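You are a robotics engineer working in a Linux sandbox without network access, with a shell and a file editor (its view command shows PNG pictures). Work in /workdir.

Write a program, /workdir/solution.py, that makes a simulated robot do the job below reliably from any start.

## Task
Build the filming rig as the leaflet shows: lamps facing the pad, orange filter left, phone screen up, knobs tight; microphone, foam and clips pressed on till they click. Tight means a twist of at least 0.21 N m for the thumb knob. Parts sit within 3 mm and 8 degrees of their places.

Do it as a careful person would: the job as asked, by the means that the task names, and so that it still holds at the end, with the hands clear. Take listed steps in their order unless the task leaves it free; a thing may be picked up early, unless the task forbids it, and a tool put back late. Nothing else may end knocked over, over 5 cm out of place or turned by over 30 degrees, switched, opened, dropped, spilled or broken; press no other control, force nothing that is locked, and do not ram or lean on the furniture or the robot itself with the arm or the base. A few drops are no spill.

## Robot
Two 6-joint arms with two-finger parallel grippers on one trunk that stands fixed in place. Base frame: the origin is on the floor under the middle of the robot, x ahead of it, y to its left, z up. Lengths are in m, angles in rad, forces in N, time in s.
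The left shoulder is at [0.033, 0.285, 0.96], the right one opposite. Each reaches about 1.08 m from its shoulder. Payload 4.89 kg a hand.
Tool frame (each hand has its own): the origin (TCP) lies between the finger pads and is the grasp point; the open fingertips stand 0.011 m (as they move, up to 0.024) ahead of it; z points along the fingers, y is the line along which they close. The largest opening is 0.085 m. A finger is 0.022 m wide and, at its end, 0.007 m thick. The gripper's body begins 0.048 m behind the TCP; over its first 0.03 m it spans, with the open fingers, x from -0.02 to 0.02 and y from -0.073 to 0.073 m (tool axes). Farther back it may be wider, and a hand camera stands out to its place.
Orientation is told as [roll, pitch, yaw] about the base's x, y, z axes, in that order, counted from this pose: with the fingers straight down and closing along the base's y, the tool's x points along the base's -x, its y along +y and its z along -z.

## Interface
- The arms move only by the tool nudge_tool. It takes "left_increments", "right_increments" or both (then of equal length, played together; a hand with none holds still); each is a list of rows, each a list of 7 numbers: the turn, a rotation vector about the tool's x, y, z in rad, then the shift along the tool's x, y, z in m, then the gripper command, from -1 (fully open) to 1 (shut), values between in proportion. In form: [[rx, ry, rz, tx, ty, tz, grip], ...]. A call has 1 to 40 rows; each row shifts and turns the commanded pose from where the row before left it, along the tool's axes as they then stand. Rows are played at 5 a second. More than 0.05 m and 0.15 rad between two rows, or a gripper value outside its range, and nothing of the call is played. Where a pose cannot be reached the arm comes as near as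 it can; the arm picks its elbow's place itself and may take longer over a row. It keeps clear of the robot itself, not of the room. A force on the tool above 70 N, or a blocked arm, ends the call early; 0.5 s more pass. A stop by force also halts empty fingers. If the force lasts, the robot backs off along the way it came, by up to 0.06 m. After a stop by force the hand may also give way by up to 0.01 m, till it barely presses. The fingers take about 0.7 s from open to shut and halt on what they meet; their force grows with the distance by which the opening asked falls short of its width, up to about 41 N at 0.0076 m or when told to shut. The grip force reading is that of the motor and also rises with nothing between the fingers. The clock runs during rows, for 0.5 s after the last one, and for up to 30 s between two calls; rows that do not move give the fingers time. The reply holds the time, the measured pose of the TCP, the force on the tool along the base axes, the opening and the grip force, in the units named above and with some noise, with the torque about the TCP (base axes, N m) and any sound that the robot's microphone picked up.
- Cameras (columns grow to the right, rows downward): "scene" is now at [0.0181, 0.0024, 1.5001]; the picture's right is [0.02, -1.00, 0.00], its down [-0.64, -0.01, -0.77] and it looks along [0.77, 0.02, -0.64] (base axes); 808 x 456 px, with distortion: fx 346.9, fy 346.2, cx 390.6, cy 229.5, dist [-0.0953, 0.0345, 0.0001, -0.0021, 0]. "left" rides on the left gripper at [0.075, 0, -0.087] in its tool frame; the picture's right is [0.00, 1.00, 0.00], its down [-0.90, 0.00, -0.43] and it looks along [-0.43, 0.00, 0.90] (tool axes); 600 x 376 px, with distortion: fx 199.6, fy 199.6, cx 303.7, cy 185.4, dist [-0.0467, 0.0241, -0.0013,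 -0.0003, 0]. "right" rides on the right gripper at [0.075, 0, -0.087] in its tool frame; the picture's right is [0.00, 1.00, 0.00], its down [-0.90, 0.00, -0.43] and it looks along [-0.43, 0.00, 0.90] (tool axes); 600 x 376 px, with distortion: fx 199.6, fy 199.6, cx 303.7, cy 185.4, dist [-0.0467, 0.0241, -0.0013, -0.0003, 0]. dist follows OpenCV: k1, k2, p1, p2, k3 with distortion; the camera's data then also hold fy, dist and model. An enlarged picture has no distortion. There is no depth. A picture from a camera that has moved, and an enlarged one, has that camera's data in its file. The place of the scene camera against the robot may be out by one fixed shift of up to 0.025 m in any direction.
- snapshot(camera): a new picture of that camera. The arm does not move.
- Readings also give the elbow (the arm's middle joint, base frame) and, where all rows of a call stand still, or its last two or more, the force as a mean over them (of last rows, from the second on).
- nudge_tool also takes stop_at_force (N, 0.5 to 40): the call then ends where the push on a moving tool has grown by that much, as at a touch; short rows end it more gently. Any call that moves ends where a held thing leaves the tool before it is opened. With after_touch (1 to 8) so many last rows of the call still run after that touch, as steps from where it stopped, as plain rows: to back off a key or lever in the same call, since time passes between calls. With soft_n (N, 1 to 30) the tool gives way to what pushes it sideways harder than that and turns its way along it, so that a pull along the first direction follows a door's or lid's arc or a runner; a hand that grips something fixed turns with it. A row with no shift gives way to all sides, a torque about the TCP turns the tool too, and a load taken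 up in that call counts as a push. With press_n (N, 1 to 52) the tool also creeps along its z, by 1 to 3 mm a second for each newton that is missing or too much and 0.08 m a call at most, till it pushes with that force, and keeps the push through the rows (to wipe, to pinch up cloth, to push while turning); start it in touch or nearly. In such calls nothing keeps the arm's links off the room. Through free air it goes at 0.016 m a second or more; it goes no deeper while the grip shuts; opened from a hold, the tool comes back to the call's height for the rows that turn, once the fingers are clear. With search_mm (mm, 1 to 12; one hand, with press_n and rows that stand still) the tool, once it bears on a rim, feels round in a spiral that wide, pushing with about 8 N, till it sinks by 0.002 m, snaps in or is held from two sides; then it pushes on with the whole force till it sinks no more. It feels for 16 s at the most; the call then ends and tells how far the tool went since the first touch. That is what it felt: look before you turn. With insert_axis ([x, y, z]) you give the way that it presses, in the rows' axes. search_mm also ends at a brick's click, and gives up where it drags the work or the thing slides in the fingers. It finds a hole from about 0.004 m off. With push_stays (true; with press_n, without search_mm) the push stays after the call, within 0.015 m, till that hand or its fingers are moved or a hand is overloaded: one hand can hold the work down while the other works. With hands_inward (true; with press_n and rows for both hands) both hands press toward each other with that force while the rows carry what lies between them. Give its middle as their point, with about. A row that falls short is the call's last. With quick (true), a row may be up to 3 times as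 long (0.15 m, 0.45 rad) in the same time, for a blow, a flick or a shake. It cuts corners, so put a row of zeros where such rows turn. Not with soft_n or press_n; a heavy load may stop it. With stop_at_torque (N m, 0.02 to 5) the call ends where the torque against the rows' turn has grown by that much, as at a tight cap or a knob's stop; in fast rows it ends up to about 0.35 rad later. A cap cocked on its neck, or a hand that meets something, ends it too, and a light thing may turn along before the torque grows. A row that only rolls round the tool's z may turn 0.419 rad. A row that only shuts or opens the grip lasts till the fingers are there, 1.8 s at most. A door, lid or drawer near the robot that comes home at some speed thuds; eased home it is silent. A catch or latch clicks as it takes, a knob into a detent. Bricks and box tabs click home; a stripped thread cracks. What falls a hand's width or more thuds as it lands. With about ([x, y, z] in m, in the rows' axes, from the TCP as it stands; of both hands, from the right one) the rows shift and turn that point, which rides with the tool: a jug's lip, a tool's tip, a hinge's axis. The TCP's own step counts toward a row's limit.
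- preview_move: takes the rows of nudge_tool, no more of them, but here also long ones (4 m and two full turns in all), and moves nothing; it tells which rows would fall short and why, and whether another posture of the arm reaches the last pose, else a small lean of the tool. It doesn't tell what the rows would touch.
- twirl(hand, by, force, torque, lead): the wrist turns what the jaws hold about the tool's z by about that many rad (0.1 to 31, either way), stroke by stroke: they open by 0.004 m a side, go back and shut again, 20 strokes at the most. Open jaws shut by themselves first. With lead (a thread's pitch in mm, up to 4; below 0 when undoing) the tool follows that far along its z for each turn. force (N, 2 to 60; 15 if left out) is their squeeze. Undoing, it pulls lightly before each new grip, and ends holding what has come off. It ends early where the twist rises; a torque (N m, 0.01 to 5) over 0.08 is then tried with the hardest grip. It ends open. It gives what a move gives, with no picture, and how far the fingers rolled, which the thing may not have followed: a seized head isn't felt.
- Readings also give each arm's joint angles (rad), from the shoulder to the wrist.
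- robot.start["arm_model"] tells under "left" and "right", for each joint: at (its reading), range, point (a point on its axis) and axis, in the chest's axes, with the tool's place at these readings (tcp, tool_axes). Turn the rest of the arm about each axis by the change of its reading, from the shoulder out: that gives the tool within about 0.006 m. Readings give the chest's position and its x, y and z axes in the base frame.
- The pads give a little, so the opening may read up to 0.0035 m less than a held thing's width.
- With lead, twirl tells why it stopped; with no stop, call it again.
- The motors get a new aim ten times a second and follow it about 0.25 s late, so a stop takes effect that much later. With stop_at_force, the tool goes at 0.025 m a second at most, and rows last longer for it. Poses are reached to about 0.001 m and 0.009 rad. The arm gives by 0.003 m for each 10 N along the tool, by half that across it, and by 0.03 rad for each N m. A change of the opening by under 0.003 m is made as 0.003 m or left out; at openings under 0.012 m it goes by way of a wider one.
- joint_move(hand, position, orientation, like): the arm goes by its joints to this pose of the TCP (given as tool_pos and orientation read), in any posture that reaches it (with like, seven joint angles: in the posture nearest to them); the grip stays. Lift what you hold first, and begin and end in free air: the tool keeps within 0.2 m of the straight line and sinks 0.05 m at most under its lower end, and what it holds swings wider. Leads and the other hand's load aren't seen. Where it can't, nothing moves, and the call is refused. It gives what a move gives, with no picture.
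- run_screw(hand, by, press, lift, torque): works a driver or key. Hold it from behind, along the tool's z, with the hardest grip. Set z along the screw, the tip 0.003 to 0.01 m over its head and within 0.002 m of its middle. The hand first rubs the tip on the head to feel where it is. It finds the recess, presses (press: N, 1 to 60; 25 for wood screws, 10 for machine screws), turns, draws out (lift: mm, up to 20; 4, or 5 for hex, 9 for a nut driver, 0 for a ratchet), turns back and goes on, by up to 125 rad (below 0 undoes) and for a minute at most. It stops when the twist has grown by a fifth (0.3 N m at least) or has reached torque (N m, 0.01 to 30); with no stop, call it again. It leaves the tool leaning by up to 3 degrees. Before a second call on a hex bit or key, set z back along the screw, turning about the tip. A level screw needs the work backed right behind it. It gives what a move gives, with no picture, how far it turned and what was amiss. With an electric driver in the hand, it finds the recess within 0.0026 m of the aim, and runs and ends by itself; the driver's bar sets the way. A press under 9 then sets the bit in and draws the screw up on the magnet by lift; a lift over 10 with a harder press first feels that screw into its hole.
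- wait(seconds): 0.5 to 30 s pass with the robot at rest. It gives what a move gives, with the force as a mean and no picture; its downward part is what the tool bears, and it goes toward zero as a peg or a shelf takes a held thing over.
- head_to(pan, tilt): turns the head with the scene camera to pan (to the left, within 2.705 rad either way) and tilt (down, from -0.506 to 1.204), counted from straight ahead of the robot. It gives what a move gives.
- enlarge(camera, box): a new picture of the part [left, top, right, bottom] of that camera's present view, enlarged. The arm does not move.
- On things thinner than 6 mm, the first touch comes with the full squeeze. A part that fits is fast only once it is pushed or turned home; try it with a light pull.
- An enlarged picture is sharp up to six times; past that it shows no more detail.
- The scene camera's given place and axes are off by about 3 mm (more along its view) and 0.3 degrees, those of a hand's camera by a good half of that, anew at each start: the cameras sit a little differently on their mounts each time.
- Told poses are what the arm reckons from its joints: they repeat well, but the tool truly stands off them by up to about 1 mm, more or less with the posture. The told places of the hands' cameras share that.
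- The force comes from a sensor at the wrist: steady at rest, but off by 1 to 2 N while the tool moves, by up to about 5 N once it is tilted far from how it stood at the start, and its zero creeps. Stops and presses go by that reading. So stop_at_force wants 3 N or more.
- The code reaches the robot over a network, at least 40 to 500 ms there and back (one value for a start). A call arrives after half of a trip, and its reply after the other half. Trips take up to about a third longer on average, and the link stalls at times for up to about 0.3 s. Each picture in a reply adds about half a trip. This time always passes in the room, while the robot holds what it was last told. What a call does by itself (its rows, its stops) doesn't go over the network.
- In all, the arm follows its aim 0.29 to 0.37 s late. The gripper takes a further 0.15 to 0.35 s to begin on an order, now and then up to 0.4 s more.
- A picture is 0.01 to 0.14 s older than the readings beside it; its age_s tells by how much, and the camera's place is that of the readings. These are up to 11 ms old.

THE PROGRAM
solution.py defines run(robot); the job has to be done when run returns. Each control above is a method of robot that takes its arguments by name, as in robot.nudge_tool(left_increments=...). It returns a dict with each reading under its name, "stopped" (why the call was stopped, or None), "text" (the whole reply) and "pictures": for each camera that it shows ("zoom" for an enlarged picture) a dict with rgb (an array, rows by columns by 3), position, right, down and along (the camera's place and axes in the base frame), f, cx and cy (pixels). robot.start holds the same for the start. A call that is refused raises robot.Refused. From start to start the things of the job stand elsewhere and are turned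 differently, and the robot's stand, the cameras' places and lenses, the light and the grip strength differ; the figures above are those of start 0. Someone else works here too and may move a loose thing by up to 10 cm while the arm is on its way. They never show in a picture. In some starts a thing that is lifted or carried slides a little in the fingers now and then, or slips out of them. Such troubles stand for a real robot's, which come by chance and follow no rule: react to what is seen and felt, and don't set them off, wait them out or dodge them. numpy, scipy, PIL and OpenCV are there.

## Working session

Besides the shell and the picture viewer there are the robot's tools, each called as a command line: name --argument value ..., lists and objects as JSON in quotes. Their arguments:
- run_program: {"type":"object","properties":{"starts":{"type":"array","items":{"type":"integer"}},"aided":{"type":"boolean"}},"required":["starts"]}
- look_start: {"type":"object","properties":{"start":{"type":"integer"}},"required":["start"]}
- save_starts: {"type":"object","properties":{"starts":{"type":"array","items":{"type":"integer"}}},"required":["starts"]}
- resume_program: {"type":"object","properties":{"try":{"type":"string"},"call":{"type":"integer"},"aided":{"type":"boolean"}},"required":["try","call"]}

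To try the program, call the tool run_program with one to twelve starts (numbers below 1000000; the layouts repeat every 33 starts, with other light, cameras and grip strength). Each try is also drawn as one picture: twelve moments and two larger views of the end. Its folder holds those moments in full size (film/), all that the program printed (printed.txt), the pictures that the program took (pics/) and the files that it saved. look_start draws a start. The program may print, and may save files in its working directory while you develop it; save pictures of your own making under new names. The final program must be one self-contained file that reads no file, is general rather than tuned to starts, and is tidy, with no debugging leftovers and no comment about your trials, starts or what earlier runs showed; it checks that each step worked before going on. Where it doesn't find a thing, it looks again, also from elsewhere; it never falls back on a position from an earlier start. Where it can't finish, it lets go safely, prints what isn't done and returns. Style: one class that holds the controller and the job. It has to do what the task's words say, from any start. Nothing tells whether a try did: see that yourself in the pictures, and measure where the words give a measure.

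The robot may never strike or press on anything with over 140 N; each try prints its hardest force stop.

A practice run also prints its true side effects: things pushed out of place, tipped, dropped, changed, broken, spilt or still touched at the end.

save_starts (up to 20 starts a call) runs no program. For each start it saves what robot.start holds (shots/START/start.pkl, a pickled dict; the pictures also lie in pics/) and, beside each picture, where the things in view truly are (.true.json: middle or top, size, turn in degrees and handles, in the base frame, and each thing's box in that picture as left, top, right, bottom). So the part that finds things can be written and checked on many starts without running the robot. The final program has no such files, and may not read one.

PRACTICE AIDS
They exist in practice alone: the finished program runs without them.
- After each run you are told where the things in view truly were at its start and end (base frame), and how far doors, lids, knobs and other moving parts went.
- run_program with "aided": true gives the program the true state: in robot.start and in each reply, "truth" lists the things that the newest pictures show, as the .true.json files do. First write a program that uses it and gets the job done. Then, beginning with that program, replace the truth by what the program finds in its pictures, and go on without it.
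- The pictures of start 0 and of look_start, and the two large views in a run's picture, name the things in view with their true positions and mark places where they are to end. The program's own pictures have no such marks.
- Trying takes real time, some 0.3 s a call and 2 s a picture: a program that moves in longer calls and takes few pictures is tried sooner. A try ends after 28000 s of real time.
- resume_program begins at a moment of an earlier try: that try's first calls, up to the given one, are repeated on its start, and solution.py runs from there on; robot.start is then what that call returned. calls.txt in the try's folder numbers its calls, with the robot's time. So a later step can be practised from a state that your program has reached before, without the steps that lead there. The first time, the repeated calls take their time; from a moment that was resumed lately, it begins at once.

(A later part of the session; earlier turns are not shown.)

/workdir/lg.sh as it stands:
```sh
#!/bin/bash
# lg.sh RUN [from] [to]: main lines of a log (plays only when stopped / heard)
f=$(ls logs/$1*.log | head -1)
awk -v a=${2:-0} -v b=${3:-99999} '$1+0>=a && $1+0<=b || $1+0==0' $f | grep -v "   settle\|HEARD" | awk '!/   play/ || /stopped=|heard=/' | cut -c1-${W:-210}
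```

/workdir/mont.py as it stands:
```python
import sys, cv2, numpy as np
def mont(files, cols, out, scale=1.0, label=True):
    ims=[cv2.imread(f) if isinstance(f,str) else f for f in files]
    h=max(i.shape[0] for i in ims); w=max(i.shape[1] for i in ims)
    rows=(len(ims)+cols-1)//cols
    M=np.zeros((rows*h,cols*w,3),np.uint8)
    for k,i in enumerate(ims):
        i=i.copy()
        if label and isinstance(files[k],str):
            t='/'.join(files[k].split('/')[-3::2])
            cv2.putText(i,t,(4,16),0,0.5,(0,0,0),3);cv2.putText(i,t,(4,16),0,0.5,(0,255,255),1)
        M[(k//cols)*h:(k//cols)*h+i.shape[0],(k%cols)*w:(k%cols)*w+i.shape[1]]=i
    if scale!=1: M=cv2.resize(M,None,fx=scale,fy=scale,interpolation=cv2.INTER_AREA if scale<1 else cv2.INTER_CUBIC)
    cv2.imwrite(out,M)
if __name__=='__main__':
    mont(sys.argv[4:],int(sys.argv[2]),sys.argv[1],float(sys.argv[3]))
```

```bash
cd /workdir; sort -k2 -n /tmp/mem.log | tail -2; python sm.py 020 190 16
```

```text
10:04:33 2192 25
10:04:44 2201 25
== 020_start0 results 1 | 532 1250  938 cpu 304 | ue filter, left upright, right upright, bridge, left knob, right knob, phone, left clip, right clip.
   73 [microphone] pick microphone right gap 37.8 support 0.57 d [0.9 0.6 0. ] r [-0.1 0. 0. ]
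   73 [microphone] TROUBLE microphone it is not where it was
   104 [microphone] rig [0.73 0.69] d [-2.7 3.1 -0.7] r [ 0.1 -0. 0.1]
   117 [microphone] pick microphone right gap 37.8 support 0.61 d [1.3 0.7 0. ] r [-0.1 0. -0. ]
   127 [microphone] host base 2 support 0.56 d [-0.64 -1.47 -1.05] r [-0.05 0.03 0.1 ] lean [0.08 0.11]
   134 [microphone] IN 0 6 short 16.2 off [ 0.1 0.2 16.2] r [ 0.1 -0.2 -0.3] F [ 0. -0.4 0.3]
   150 [microphone] IN 1 6 short 15.4 off [-0.3 -0.1 15.4] r [ 0.1 0.2 -0.1] F [0.6 0.3 0.1]
   158 [microphone] IN 2 6 short 15.2 off [-0. -0. 15.2] r [ 0.1 0.2 -0.1] F [ 0.1 -0.4 0.7]
   173 [microphone] IN 3 6 short 15.2 off [ 0.1 -0.3 15.2] r [ 0.1 0.2 -0.1] F [ 0.3 -0.2 -0.3]
   182 [microphone] IN 4 6 short 15.0 off [-0.1 -0.1 15. ] r [ 0.1 0.2 -0.1] F [ 0.1 -0.1 0.3]
   195 [microphone] IN 5 6 short 16.6 off [ 0.1 -0.3 16.6] r [ 0.1 0.2 -0.1] F [ 0.3 -0.2 -0.2]
   209 [microphone] IN 6 6 short 15.9 off [-0. -0.2 15.9] r [-0. -0.2 -0.1] F [-0.2 -0.1 0.2]
   220 [microphone] IN 7 6 short 15.6 off [-0.2 0.1 15.6] r [-0.1 -0.2 -0.1] F [-0.2 -0.4 0.1]
   235 [microphone] IN 8 6 short 14.6 off [ 0.2 0.2 14.6] r [-0. -0.2 -0.1] F [ 0. -0.4 0.5]
   248 [microphone] IN 9 6 short 14.4 off [ 0.3 0. 14.4] r [-0. -0.2 -0.1] F [0.2 0.1 0.3]
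   255 [microphone] IN 10 6 short 14.7 off [-0.2 -0.5 14.7] r [-0.1 -0.2 -0.1] F [ 0.5 0.1 -0.1]
   ... 23 more
== 020_start1 results 8 | 664 1661  1149 cpu 319 | ue filter, left upright, right upright, bridge, left knob, right knob, phone, left clip, right clip.
   46 [] inspect lamp support 0.31 of [0.31 0.2 ] d [ 3.8 -4.7 4.4] r [ 12.8 131.3 -104.5] at [962. 353. 769.] up [-0.95 -0.07 0.3 ] low 748.0
   46 [] TROUBLE pad it is not where it was
   78 [] rig [0.78 0.82] d [-0.3 2.6 -0.2] r [-0. 0. 0.1]
   108 [pad 2.10 left ] IN 0 6 short 2.5 off [-0.3 1.3 2.5] r [ 0. -0.2 0.2] F [-1.8 -0.8 1.1]
   122 [pad 2.10 left ] IN 1 6 short 2.0 off [-0.3 0.6 2. ] r [-0.4 -0.2 0.2] F [-0.8 -0.3 1.4]
   130 [pad 2.10 left ] inspect knob support 0.28 of [0.28 0.25] d [ 0.4 3.4 -0.7] r [-4.7 5. -2.1] at [930. -49. 751.] up [-0.06 -0.12 -0.99] low 740.0
   130 [pad 2.10 left ] TROUBLE microphone it is not where it was
   161 [pad 2.10 left ] rig [0.74 0.83] d [-0.4 3.1 -0.2] r [ 0. -0.1 0.2]
   266 [left lamp] hold [0.95 0.96 0.41 0.89] d [-2.1 -0. -0.2] r [-0.2 -0.3 0.1] open 40.0
   321 [left battery 3] PLAN left battery 3.32 left 2 tilt [38.29 60. ] w 26.70
   333 [left battery 3] PUT off [-0.1 -0.1 0.3] r [-0. -0.2 0.2] F [3.8 2.2 3.3]
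   366 [blue filter] pick blue filter right gap 23.1 support 0.63 d [ 0.1 0.3 -0. ] r [ 0. 0. -0.4]
   372 [blue filter] hold [0.66 0.93 0.92 0.92] d [-44.7 0.1 -2. ] r [ -0.1 -83.8 0.1] open 3.5
   376 [blue filter] PUT off [-0.2 -0.1 0.1] r [ 0.2 0.2 -0. ] F [0.3 0.7 1.1]
   378 [blue filter] TROUBLE orange filter it has to be gripped anew
   383 [blue filter] inspect orange filter support 0.67 of [0.67 0.52] d [ 0.4 -3.6 -5.9] r [ 8.2 -3.2 1.8] at [809. 344. 768.] up [ 0.15 -0.04 0.99] low 741.4
   ... 19 more
== 020_start2 results 17 | 877 2087  1375 cpu 227 | The rig is built.
   38 [] stock upright 
   61 [pad] IN 0 6 short 4.0 off [0.4 0.5 4. ] r [-0.3 0.3 0.1] F [ 0.5 -0.3 0.7]
   79 [pad] IN 1 6 short 4.0 off [0.4 0.8 4. ] r [-0.1 -0. 0. ] F [ 1.2 -0.6 0.6]
   92 [pad] IN 2 6 short 4.9 off [0.2 0.5 4.9] r [-0. -0. 0.1] F [ 1.8 -0.3 1.4]
   98 [pad] IN 3 6 short 5.1 off [ 0.1 -0.2 5.1] r [-0.1 0. 0.1] F [-0.4 0.1 1.5]
   134 [microphone] IN 0 6 short 13.4 off [ 0.5 1.2 13.4] r [ 0.1 -0.3 -0.1] F [ 0. -0.3 -0.8]
   164 [foam] play right 1 {} F [ 2. 1.8 -0.7] open 28.5 stopped=stopped in row 1 (right hand): the held thing left the tool; the commanded pose is now the measured one
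   178 [foam] IN 0 6 short 13.8 off [ 0. 1. 13.8] r [ 0.1 0. -0.1] F [ 1.9 1.4 -0.7]
   396 [left upright] TROUBLE upright its part can't be found
   428 [left upright] rig [0.68 0.73] d [0.5 0.1 0.3] r [-0.3 -0.1 -0.7]
   437 [left upright] inspect upright support 0.81 of [0.81 0.28] d [ 5.8 15. 0.1] r [-6.5 0.9 3.7] at [ 898. -135. 834.] up [-0. -0.12 0.99] low 747.8
   498 [bridge] inspect knob support 0.65 of [0.65 0.64] d [ 0.1 -0.7 -0.1] r [ -0.3 0. -11.8] at [829. 286. 757.] up [-0. -0. 1.] low 747.9
   597 [left knob] inspect knob support 0.36 of [0.36 0.12] d [3.3 0.3 4.8] r [-75.8 -70.5 -62.4] at [ 536. -179. 765.] up [ 0.92 -0.22 0.32] low 748.6
   597 [left knob] TROUBLE knob it is not where it was
   628 [left knob] rig [0.79 0.8 ] d [ 0.5 1. -0.3] r [-0.4 -0. -0.1]
   746 [phone] TROUBLE phone the fingers did not close on it
   ... 3 more
== 020_start3 results 6 | 379 836  577 cpu 69 | ue filter, left upright, right upright, bridge, left knob, right knob, phone, left clip, right clip.
   62 [pad] IN 0 6 short 5.3 off [ 0.7 -0.4 5.3] r [-0.1 -0.4 -0.4] F [-0.6 -0.4 -0.1]
   75 [pad] IN 1 6 short 4.1 off [-0.3 -0. 4.1] r [-0. 0.1 -0.2] F [-0.7 -0.3 0.5]
   82 [pad] IN 2 6 short 4.9 off [ 0.4 -0.1 4.9] r [-0.3 -0.2 -0.2] F [ 0.4 -0.7 0.3]
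   116 [microphone] IN 0 6 short 14.3 off [ 0.5 -0.8 14.3] r [ 0.1 0.1 -0.1] F [-0.1 -0.5 0.3]
   133 [microphone] IN 1 6 short 14.3 off [ 0.5 -0.7 14.3] r [-0. -0. 0.3] F [ 0. -0.2 0.3]
   142 [microphone] IN 2 6 short 14.2 off [ 0.3 -1.2 14.2] r [-0.1 -0.1 -0.2] F [-0.7 -0.8 0.5]
   149 [microphone] IN 3 6 short 13.7 off [ 1.2 -0.8 13.7] r [-0.2 -0.2 -0.2] F [ 0.1 -1.2 -1.4]
   159 [microphone] IN 4 6 short 14.6 off [ 0.6 -1.1 14.6] r [-0. 0.2 -0.3] F [-0.7 -1. 0.4]
   194 [foam] IN 0 6 short 16.2 off [ 0.1 -0.4 16.2] r [-0.1 -0. -0. ] F [-1.2 -0.4 1.2]
   205 [foam] IN 1 6 short 16.5 off [-0. -0.2 16.5] r [-0.1 -0.1 -0. ] F [-1.4 -0.4 1.4]
   215 [foam] IN 2 6 short 16.3 off [ 0.3 -0.6 16.3] r [ 0.3 0.1 -0. ] F [-1.3 0. 1. ]
   223 [foam] IN 3 6 short 16.7 off [-0. 0. 16.7] r [ 0.2 0. -0.1] F [-1.5 -0.9 0.6]
   233 [foam] IN 4 6 short 17.3 off [ 0.2 -0. 17.3] r [ 0.2 -0. -0.1] F [-1.9 -0.4 0.9]
   245 [foam] IN 5 6 short 15.2 off [ 0.3 0.1 15.2] r [ 0.1 -0. -0.1] F [-1.5 -0.5 -0.7]
   263 [left lamp] hold [0.97 0.97 0.97 0.85] d [-1.6 -0.1 -0.1] r [-0.3 -0.3 0.2] open 40.0
   306 [right lamp] IN 0 6 short 21.0 off [ 1.2 21. -0.1] r [ 0.1 -0.2 0.1] F [-2.4 -0.4 -0.1]
   ... 10 more
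== 020_start7 results 12 | 724 1740  1274 cpu 334 | Not done, as it is not where it was: bridge, left knob, right knob, phone, left clip, right clip.
   60 [pad] hold [0.74 0.94 0.94 0.94] d [-0.2 0.1 2.9] r [-0. -0.1 -0.1] open 58.0
   64 [pad] IN 0 6 short 5.2 off [-0.3 0. 5.2] r [0.1 0. 0.2] F [ 0.3 -0.3 0.7]
   77 [pad] IN 1 6 short 5.1 off [-0.2 -0.2 5.1] r [-0.1 -0. 0.2] F [ 0.1 -0.7 1.1]
   121 [microphone] IN 0 6 short 12.6 off [ 1. -0.6 12.6] r [ 0.1 -0.1 -0.2] F [ 0.5 0.2 -0.1]
   141 [microphone] IN 1 6 short 12.2 off [ 0.8 -0.7 12.2] r [ 0.1 -0. 0.2] F [ 0.3 0.2 -0.6]
   167 [foam] hold [0.43 0.82 0.93 0.97] d [0.1 0. 6.6] r [ 0. -1.6 0. ] open 29.6
   176 [foam] IN 0 6 short 14.7 off [ 0.2 0.1 14.7] r [ 0.1 -0.2 -0. ] F [-0.2 -0.3 1.3]
   214 [left lamp] pick lamp left gap 52.3 support 0.80 d [-0.6 -2.8 -0.8] r [ 0.1 -0.4 0.1]
   235 [left lamp] RESULT left lamp 1 0.94 [ 0.97 -0.12 -1.63] 0.4 deg
   323 [orange filter] RESULT orange filter 1 0.95 [-0.33 -0.01 1.61] 0.3 deg
   377 [left upright] RESULT left upright 1 0.82 [ 0.94 0.34 -2.35] 0.3 deg
   413 [right upright] IN 0 6 short 28.8 off [ 0.1 -0. 28.8] r [-0. -0.1 -0.1] F [-0.4 -1.1 -1. ]
   432 [right upright] RESULT right upright 1 0.91 [ 0.75 0.11 -1.97] 0.6 deg
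   445 [bridge] play left 31 {} F [ 0. -0.9 -1.8] open 41.6 stopped=stopped in row 31 (left hand): the held thing left the tool; the commanded pose is now the measured one
   445 [bridge] TROUBLE bridge the arm was held up on its way
   477 [bridge] rig [0.71 0.71] d [-0.9 1.2 -3.3] r [-0.1 0.5 0.4]
   ... 22 more
== 020_start26 results 9 | 1053 2823  1769 cpu 497 | ge filter, left upright, right upright, bridge, left knob, right knob, phone, left clip, right clip.
   45 [pad] pick pad left gap 78.2 support 0.47 d [0.1 1.6 0.1] r [-0. -0.3 0. ]
   45 [pad] TROUBLE pad it is not where it was
   77 [pad] rig [0.71 0.76] d [ 2.6 -3.7 -0.3] r [-0. -0. 0.1]
   88 [pad] pick pad left gap 78.2 support 0.47 d [-0.1 1.4 0.3] r [-0.1 -0.2 -0. ]
   88 [pad] TROUBLE pad it is not where it was
   120 [pad] rig [0.78 0.8 ] d [ 2.1 -1.7 -0.4] r [-0. -0. 0.1]
   176 [microphone] IN 0 6 short 15.7 off [ 0.2 -0.1 15.7] r [-0. -0.5 0. ] F [ 0.5 0.6 -0.5]
   188 [microphone] IN 1 6 short 15.6 off [ 0.3 -0.1 15.6] r [ 0.2 -0.3 -0.1] F [0.3 0.3 0. ]
   195 [microphone] IN 2 6 short 15.7 off [ 0.3 0.2 15.7] r [-0. -0.1 -0.2] F [0.1 0. 0. ]
   203 [microphone] IN 3 6 short 15.5 off [ 0.1 -0.2 15.5] r [ 0.1 -0.2 -0. ] F [ 0.4 0.8 -0.2]
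   211 [microphone] IN 4 6 short 15.7 off [ 0.1 0.1 15.7] r [ 0.2 -0.1 -0. ] F [ 0.4 0.2 -0.5]
   218 [microphone] IN 5 6 short 13.8 off [-0.3 -0.3 13.8] r [ 0.1 0. -0. ] F [-0.8 -0.4 -0.4]
   225 [microphone] IN 6 6 short 13.7 off [-0.3 -0.6 13.7] r [-0.1 -0.1 -0.1] F [-0.4 0.8 -1.7]
   255 [foam] hold [0.45 0.57 0.48 0.6 ] d [-5.9 0.1 19.4] r [-0. 8.3 -0. ] open 25.5
   262 [foam] hold [0.42 0.51 0.39 0.46] d [ 0.1 -0. 0. ] r [ 0. -0.1 -0. ] open 25.5
   273 [foam] TROUBLE foam the fingers can't get at it
   ... 62 more
```

```bash
cd /workdir; W=200 ./lg.sh 020_start0 114 160 | grep -v "   play"; O=runs/020_start0/ov; ls $O | grep -v survey | tr '\n' ' ' | cut -c1-900; python mont.py tmp/m.png 2 1.15 $O/0117_pick0.jpg $O/0127_host0.jpg $O/0127_host1.jpg $O/0129_hold0.jpg
```

```text
   0     0 ==== checkpoint base real 6 cpu 5
 117   308 pick microphone right gap 37.8 support 0.61 d [1.3 0.7 0. ] r [-0.1  0.  -0. ]
 122   317 hold [0.93 0.94 0.96 0.94] d [0.5 0.  0.7] r [-0.2  0.4 -0.1] open 18.0
 127   333   peek spread 0.57
 127   333 host base 2 support 0.56 d [-0.64 -1.47 -1.05] r [-0.05  0.03  0.1 ] lean [0.08 0.11]
 129   336 hold [0.96 0.83 0.94 0.95] d [0.2 0.1 0.2] r [-0.   0.6 -0. ] open 18.0
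 134   345 IN 0 6 short 16.2 off [ 0.1  0.2 16.2] r [ 0.1 -0.2 -0.3] F [ 0.  -0.4  0.3]
 140   352   peek spread 0.58
 140   352 host base 2 support 0.71 d [-0.78  0.51  0.71] r [ 0.01 -0.02  0.27] lean [0.06 0.1 ]
 142   354 hold [0.98 0.83 0.98 0.87] d [0.1 0.  0.2] r [-0.   0.3 -0. ] open 18.0
 150   368 IN 1 6 short 15.4 off [-0.3 -0.1 15.4] r [ 0.1  0.2 -0.1] F [0.6 0.3 0.1]
 154   372 hold [0.96 0.77 0.96 0.7 ] d [-0.  -0.   0.1] r [0. 0. 0.] open 18.0
 158   379 IN 2 6 short 15.2 off [-0.  -0.  15.2] r [ 0.1  0.2 -0.1] F [ 0.1 -0.4  0.7]
0038_base.pkl 0038_base0.jpg 0038_base1.jpg 0042_inspect.pkl 0042_inspect0.jpg 0042_inspect1.jpg 0045_pick.pkl 0045_pick0.jpg 0052_hold.pkl 0052_hold0.jpg 0056_host.pkl 0056_host0.jpg 0056_host1.jpg 0058_hold.pkl 0058_hold0.jpg 0064_result.pkl 0064_result0.jpg 0069_inspect.pkl 0069_inspect0.jpg 0069_inspect1.jpg 0073_pick.pkl 0073_pick0.jpg 0108_base.pkl 0108_base0.jpg 0108_base1.jpg 0113_inspect.pkl 0113_inspect0.jpg 0113_inspect1.jpg 0117_pick.pkl 0117_pick0.jpg 0122_hold.pkl 0122_hold0.jpg 0127_host.pkl 0127_host0.jpg 0127_host1.jpg 0129_hold.pkl 0129_hold0.jpg 0140_host.pkl 0140_host0.jpg 0140_host1.jpg 0142_hold.pkl 0142_hold0.jpg 0154_hold.pkl 0154_hold0.jpg 0162_hold.pkl 0162_hold0.jpg 0177_hold.pkl 0177_hold0.jpg 0186_hold.pkl 0186_hold0.jpg 0199_hold.pkl 0199_hold0.jpg 0213_hold.pkl 0213_hold0.jpg 0226_host.pkl 0226_host0.jpg 0226_host1.jpg 0228_hold.pkl 0228_hold0.jpg 0239_hold
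```

View /workdir/tmp/m.png

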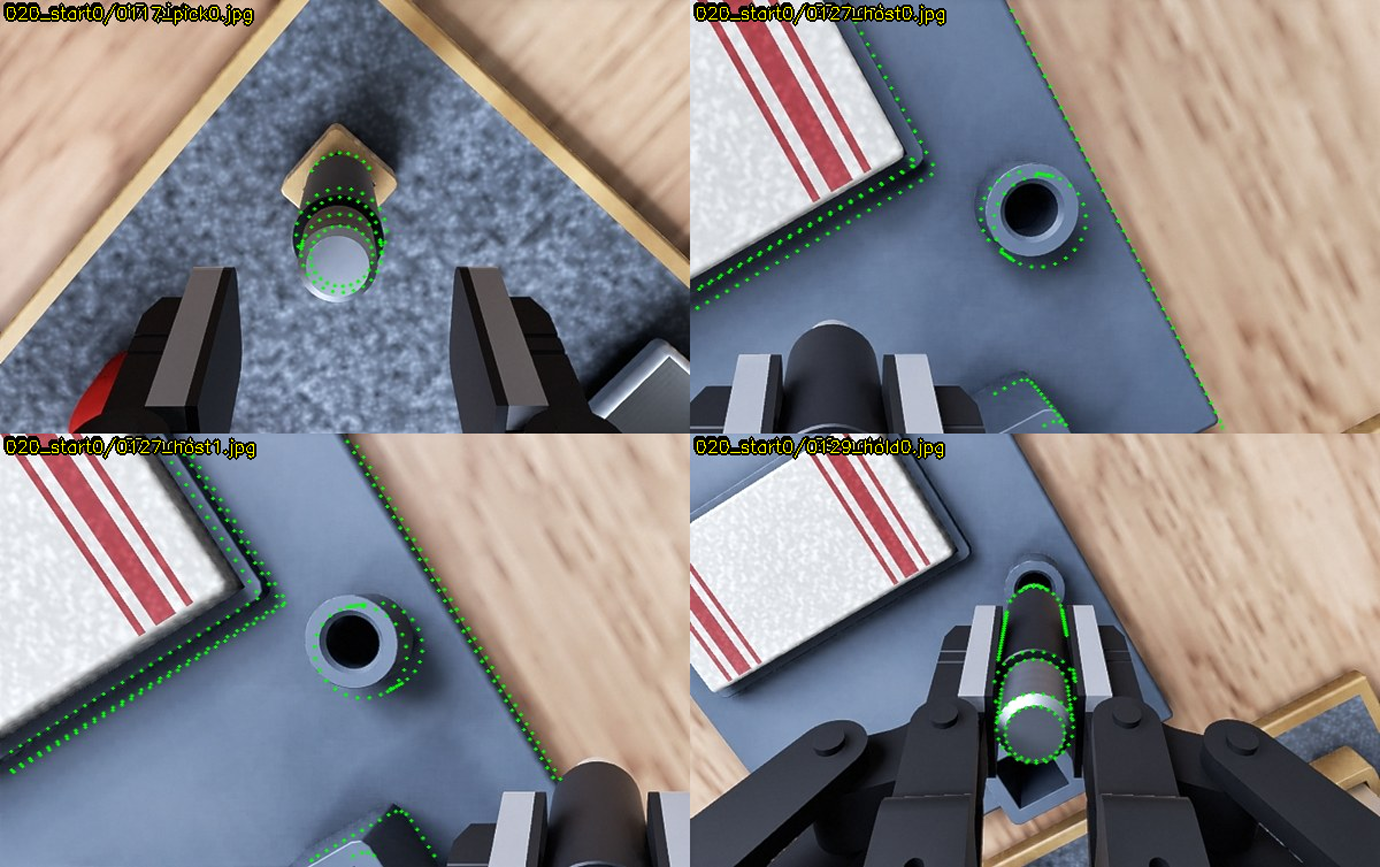

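```bash
cd /workdir && wc -l src/*.py && cat src/a_geom.py src/b_shapes.py
```

```text
   192 src/a_geom.py
    87 src/b_shapes.py
   185 src/c_vision.py
   125 src/d_arm.py
   221 src/e_find.py
   151 src/f_kinds.py
   385 src/m_class.py
    74 src/n_plan.py
   432 src/o_act.py
  1852 total
"""Builds the overhead filming rig of the leaflet with two arms.

Parts are found by matching solid models to the pictures of the hand cameras. Grips and paths are
planned against those models, tumbled parts are stood up by regripping, every part is measured
in the hand before it is fitted, and every step is checked by feel and by sight.
Shapes are given in mm, everything else is in m and rad. Poses are 4 x 4 matrices.
"""
from itertools import islice, product
from types import SimpleNamespace as Record

import cv2
import numpy as np
from scipy.spatial import ConvexHull, cKDTree
from scipy.spatial.transform import Rotation

MM = 0.001
X, Y, Z = np.eye(3)
DOWN = np.diag([-1.0, 1.0, -1.0])
TABLE, MAT = 0.74, 0.748
TONES = ("red", "orange", "yellow", "green", "blue", "white", "dark", "black", "hole", "slate", "felt", "brass", "steel")


# ---------------------------------------------------------------- poses

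def rot(vector):
    return Rotation.from_rotvec(vector).as_matrix()


def rotvec(matrix):
    return Rotation.from_matrix(matrix).as_rotvec()


def pose(position=(0, 0, 0), turn=None):
    T = np.eye(4)
    T[:3, 3] = position
    if turn is not None:
        T[:3, :3] = turn
    return T


def inv(T):
    out = np.zeros(np.shape(T))
    out[..., :3, :3] = np.swapaxes(T[..., :3, :3], -1, -2)
    out[..., :3, 3] = -np.einsum("...ji,...j->...i", T[..., :3, :3], T[..., :3, 3])
    out[..., 3, 3] = 1
    return out


def place(T, points):
    """Points carried by one pose or by a stack of poses."""
    points = np.asarray(points, float)
    if points.ndim == 1:
        return T[..., :3, :3] @ points + T[..., :3, 3]
    return points @ np.swapaxes(T[..., :3, :3], -1, -2) + T[..., None, :3, 3]


def shifted(T, offset):
    out = np.array(T)
    out[..., :3, 3] += offset
    return out


def unit(v):
    return v / np.maximum(np.linalg.norm(v, axis=-1, keepdims=True), 1e-12)


def angle(a, b):
    return np.arccos(np.clip(np.sum(unit(a) * unit(b), -1), -1, 1))


def turn_onto(a, b):
    """The smallest rotation that takes direction a to direction b."""
    axis = np.cross(a, b)
    if np.linalg.norm(axis) < 1e-9:
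        axis = np.cross(a, X if abs(a[0]) < 0.9 else Y)
    return rot(unit(axis) * angle(a, b))


# ---------------------------------------------------------------- solid models

def box(xs, ys, zs, tone, radius=0.0, pillow=False):
    """A block whose upright edges may be rounded; a pillow is rounded on all edges."""
    if pillow:
        layers = [(radius * (1 - np.cos(a)), radius * (1 - np.sin(a))) for a in np.radians([0, 30, 60, 90])]
        return np.vstack([box((xs[0] + i, xs[1] - i), (ys[0] + i, ys[1] - i), (zs[0] + j, zs[1] - j), tone,
                              radius - 0.9 * i)[0] for i, j in layers]), tone
    if radius:
        outline = [(cx + radius * np.cos(a), cy + radius * np.sin(a))
                   for k, (cx, cy) in enumerate([(xs[1] - radius, ys[1] - radius), (xs[0] + radius, ys[1] - radius),
                                                 (xs[0] + radius, ys[0] + radius), (xs[1] - radius, ys[0] + radius)])
                   for a in (k + np.array([0, 1 / 3, 2 / 3, 1])) * np.pi / 2]
    else:
        outline = [(x, y) for x in xs for y in ys]
    return np.array([(x, y, z) for x, y in outline for z in zs]) * MM, tone


def lathe(profile, tone, at=(0, 0)):
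    """A convex body of revolution from (radius, z) pairs."""
    turns = np.arange(24) * np.pi / 12
    return np.array([(at[0] + r * np.cos(a), at[1] + r * np.sin(a), z) for r, z in profile for a in turns]) * MM, tone


def panel(xs, ys, zs, normal, tone):
    """A rectangular opening or marking on a face; one of the three ranges is a single number."""
    spans = [np.broadcast_to(s, 2) for s in (xs, ys, zs)]
    a, b = [k for k in range(3) if not normal[k]]
    corners = np.tile([float(s[0]) for s in spans], (4, 1))
    corners[[1, 2], a], corners[[2, 3], b] = spans[a][1], spans[b][1]
    return corners * MM, normal, tone


def disc(radius, z, normal, tone, at=(0, 0)):
    """A round opening or marking on a level face."""
    return lathe([(radius, z)], tone, at)[0], normal, tone


def both(width):
    return -width, width


def span(a, b):
    return min(a, b), max(a, b)


def depths(shape, points):
    """How far each point lies outside of each solid of the shape (below zero: inside)."""
    return np.maximum.reduceat(points @ shape.planes[:, :3].T + shape.planes[:, 3], shape.first, axis=-1)


def hidden(shape, points, eye, shrink=0.25 * MM):
    """Which points have the shape between them and the eye."""
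    a = points @ shape.planes[:, :3].T + shape.planes[:, 3] + shrink
    b = (eye - points) @ shape.planes[:, :3].T
    t = -a / np.where(np.abs(b) < 1e-12, 1e-12, b)
    enter = np.maximum.reduceat(np.where(b < -1e-12, t, 0), shape.first, axis=1)
    leave = np.minimum.reduceat(np.where(b < -1e-12, 1, t), shape.first, axis=1)
    return (np.maximum(enter, 0) < np.minimum(leave, 1)).any(1)


def along_edge(a, b, pitch):
    count = max(1, round(np.linalg.norm(b - a) / pitch))
    return a + (b - a) * (np.arange(count)[:, None] + 0.5) / count


def make_shape(solids, marks=(), pitch=2.0):
    """Planes, edge samples and coloured surface samples of a union of convex solids."""
    pitch *= MM
    hulls = [ConvexHull(points) for points, _ in solids]
    planes = [np.unique(hull.equations.round(7) + 0.0, axis=0) for hull in hulls]
    shape = Record(planes=np.vstack(planes), first=np.cumsum([0] + [len(p) for p in planes[:-1]]),
                   solids=[points for points, _ in solids], tones=[tone for _, tone in solids], pitch=pitch, aspects={})
    shape.corners = np.vstack(shape.solids)
    shape.low, shape.high = shape.corners.min(0), shape.corners.max(0)
    shape.middle = (shape.low + shape.high) / 2
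    shape.radius = np.linalg.norm(shape.corners - shape.middle, axis=1).max()
    tones = np.array(shape.tones)
    random = np.random.default_rng(0)
    edges, skin = [], []
    for k, hull in enumerate(hulls):
        normals = hull.equations[:, :3]
        for i, corners in enumerate(hull.points[hull.simplices]):
            area = np.linalg.norm(np.cross(corners[1] - corners[0], corners[2] - corners[0])) / 2
            count = int(area / (1.5 * pitch) ** 2 + random.random())
            skin += [(p, normals[i], tones[k]) for p in random.dirichlet([1, 1, 1], count) @ corners]
            for j, other in enumerate(hull.neighbors[i]):
                n1, n2 = normals[i], normals[other]
                if other < i or n1 @ n2 > 0.9999:
                    continue
                a, b = np.delete(corners, j, 0)
                if np.linalg.norm(b - a) < 0.45 * pitch * random.random():
                    continue
                points = along_edge(a, b, pitch)
                on1, on2 = unit(n1 * (n1 @ n2) - n2), unit(n2 * (n1 @ n2) - n1)
                over1, over2, beyond = (depths(shape, points + 0.1 * MM * v) < 0 for v in (n1 + on1, n2 + on2, n1 + n2))
                for p, c1, c2, c3 in zip(points, over1, over2, beyond):
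                    flush = c1.any() != c2.any() and not c3.any()
                    if c1.any() and c2.any() or flush and tones[(c1 | c2).argmax()] <= tones[k]:
                        continue
                    face1, face2 = (n2 if c1.any() else n1), (n1 if c2.any() else n2)
                    edges.append((p, unit(b - a), face1, face2, n1 @ n2 < 0.75, 0.5 if c3.any() else 1.0))
    skin = [s for s in skin if depths(shape, s[0] + 0.1 * MM * s[1]).min() > 0]
    for outline, normal, tone in marks:
        middle = outline.mean(0)
        for a, b in zip(outline, np.roll(outline, -1, 0)):
            edges += [(p, unit(b - a), normal, normal, True, 1.0) for p in along_edge(a, b, pitch)]
        outward = np.cross(np.roll(outline, -1, 0) - outline, normal)
        outward *= np.sign(np.sum(outward * (outline - middle), 1))[:, None]
        skin = [(p, n, tone if n @ normal > 0.9 and abs((p - middle) @ normal) < MM
                 and (np.sum((p - outline) * outward, 1) < 0).all() else old) for p, n, old in skin]
    shape.edge, shape.tangent, shape.face1, shape.face2, shape.sharp, shape.weight = map(np.array, zip(*edges))
    shape.skin, shape.skin_normal, shape.skin_tone = map(np.array, zip(*[(p, n, TONES.index(t)) for p, n, t in skin]))
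    return shape


# Places on the base, whose x runs to the rig's right and y to its back.
PAD_AT, RING_AT, SHOE_AT, SOCKET_AT = (0, -10), (55, 64.3), (85, -50), (110, 30)


def part_shapes():
    """The parts, each with z up as it stands in the rig and its origin under its middle."""
    sides = (-1, 1)
    base = [box(both(134.8), both(84.9), (0, 8), "slate", 2), lathe([(11, 8), (11, 25)], "slate", RING_AT)]
    base_marks = [disc(6.5, 24, Z, "hole", RING_AT)]
    for s in sides:
        shoe, socket = SHOE_AT[0] * s, SOCKET_AT[0] * s
        base += [box(span(29.85 * s, 33.85 * s), (-69.9, 49.9), (8, 12), "slate"),
                 box(both(29.85), span(PAD_AT[1] + 56.1 * s, PAD_AT[1] + 59.9 * s), (8, 12), "slate"),
                 box((socket - 15.85, socket + 15.85), (14.15, 45.85), (8, 39.5), "slate", 3),
                 box((shoe - 13.55, shoe + 13.55), (-39.8, -36.7), (8, 14.7), "steel")]
        base_marks.append(panel((socket - 10.3, socket + 10.3), (19.7, 40.3), 39, Z, "hole"))
        for t in sides:
            base += [box(span(shoe + 10.5 * t, shoe + 13.55 * t), (-62.2, -39.8), (8, 12.5), "steel"),
                     box(span(shoe + 6.75 * t, shoe + 13.55 * t), (-59.2, -39.8), (12.5, 14.7), "steel")]

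    lamp = [box((-16, 10), both(19.85), (9.2, 49), "dark", 2), box(both(6), both(6), (3.1, 9.2), "dark"),
            box(both(10), both(10), (0, 3.1), "steel", 2), box((10, 16.3), both(19.85), (9.2, 12), "dark")]
    lamp += [box((10, 16.3), span(18.1 * s, 19.85 * s), (12, 49), "dark") for s in sides]
    lamp += [box((14.3, 16.3), span(15.1 * s, 18.1 * s), (12, 46), "dark") for s in sides]
    lamp_marks = [panel((-12.1, 0.05), both(14), 49, Z, "hole"), panel(10, both(15.2), (14.7, 46.3), X, "white")]

    bridge = [box(span(56 * s, 65 * s), both(31.4), (0, 7.5), "red") for s in sides]
    for s in sides:
        bridge += [box(span(65 * s, 124.4 * s), both(13), (0, 7.5), "red", 3),
                   box(both(56), span(21 * s, 31.4 * s), (0, 7.5), "red"),
                   box(span(63.2 * s, 65.9 * s), both(31.4), (7.5, 12.3), "red")]
        for t in sides:
            bridge += [box(span(18.1 * s, 63.2 * s), span(28.7 * t, 31.4 * t), (7.5, 12.3), "red"),
                       box(span(31 * s, 49 * s), span(31.4 * t, 35.9 * t), (0, 3.3), "red")]
    bridge_marks = [disc(4.6, z, n, "hole", (SOCKET_AT[0] * s, 0)) for s in sides for z, n in ((7.5, Z), (0, -Z))]

    def gel(tone):
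        return make_shape([box(both(1.55), both(17.45), (0, 42.6), tone), box(both(1.55), both(17.45), (42.6, 52), "black")])

    return {
        "base": make_shape(base, base_marks, 3),
        "pad": make_shape([box(both(29.1), both(55.2), (0, 13), "white", 2.5, True)],
                          [panel(both(27), span(a * s, b * s), 13, Z, "red")
                           for s in sides for a, b in ((30.1, 31.8), (35, 40.9), (44, 45.9))], 3),
        "microphone": make_shape([lathe([(5, 0), (6, 1), (6, 15)], "steel"), lathe([(8.9, 15), (8.9, 70)], "black"),
                                  lathe([(7.1, 70), (7.1, 85.8), (5.4, 87.6)], "steel")]),
        "foam": make_shape([lathe([(15, 0), (15, 24), (12, 30), (6, 34)], "red")], [disc(9, 0, -Z, "red")]),
        "lamp": make_shape(lamp, lamp_marks),
        "battery": make_shape([box(both(5.4), both(13.35), (0, 31.2), "white"),
                               box(both(5.4), both(13.35), (31.2, 37.8), "green")]),
        "orange filter": gel("orange"),
        "blue filter": gel("blue"),
        "upright": make_shape([box(both(9.85), both(9.85), (0, 149.7), "steel"),
                               lathe([(4, 149.7), (4, 170.6), (3, 171.6)], "steel")], pitch=3),
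        "bridge": make_shape(bridge, bridge_marks, 3),
        "knob": make_shape([lathe([(8, 0), (8, 6.5)], "dark"), lathe([(15.9, 6.5), (15.9, 18.5)], "dark")],
                           [disc(4.2, 18.5, Z, "hole")]),
        "phone": make_shape([box(both(62.5), both(28), (0, 9), "steel", 2.5, True)],
                            [panel(both(59.8), both(25.6), 9, Z, "black")], 3),
        "clip": make_shape([box(both(8), both(35.5), (14.2, 18), "yellow")]
                           + [box(both(8), span(32.3 * s, 35.5 * s), (0, 14.2), "yellow") for s in sides]),
    }


def fixture_shapes():
    """The parts of a hand that its camera sees, and what else stands on the table."""
    outline = [(s * (5.95 + 5 * np.cos(a)), 6 + 5 * np.sin(a)) for s in (-1, 1) for a in np.radians([0, 30, 60, 90])]
    outline += [(-10.95, -26.35), (10.95, -26.35)]
    tips = [(np.array([(x, s * y, z) for x, z in outline for y in ys]) * MM, tone)
            for s in (-1, 1) for ys, tone in (((42.6, 44.1), "black"), ((44.1, 49.2), "steel"))]

    def stand(x, y, length, width, height):
        return box((x - length / 2, x + length / 2), (y - width / 2, y + width / 2), (8, 8 + height), "brass")

    def tray(side, stands):
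        stands += [stand(120, 100 * side, 33, 33, 16), stand(-35, 15 * side, 45, 15, 12)]
        return make_shape([box(both(155), both(140), (0, 8), "brass")] + stands, [panel(both(150), both(135), 8, Z, "felt")], 5)

    wedge = np.array([(x, y, z) for x, z in ((0, 0), (60, 129), (125, 269), (200, 0)) for y in range(-300, 301, 100)]) * MM
    finger = [(np.array([(x, y, z - 11) for x, z in outline for y in (0, 7)]) * MM, "black"),
              box(both(7.5), (7, 14), (-45, -8), "black"), box(both(19.5), (1, 30), (-75, -38), "black")]
    return {"finger": make_shape(finger, pitch=5), "palm": make_shape([box(both(20), both(38), (-130, -48), "black")], pitch=10),
            "fingertips": make_shape(tips, pitch=1), "leaflet": make_shape([(wedge, "white")], pitch=10),
            "left tray": tray(-1, [stand(x, 100, 12, 18, 10) for x in (-95, 95)]),
            "right tray": tray(1, [stand(110, -90, 26, 26, 14)] + [stand(x, -90, 12, 36, 8) for x in (-90, -10)])}
```

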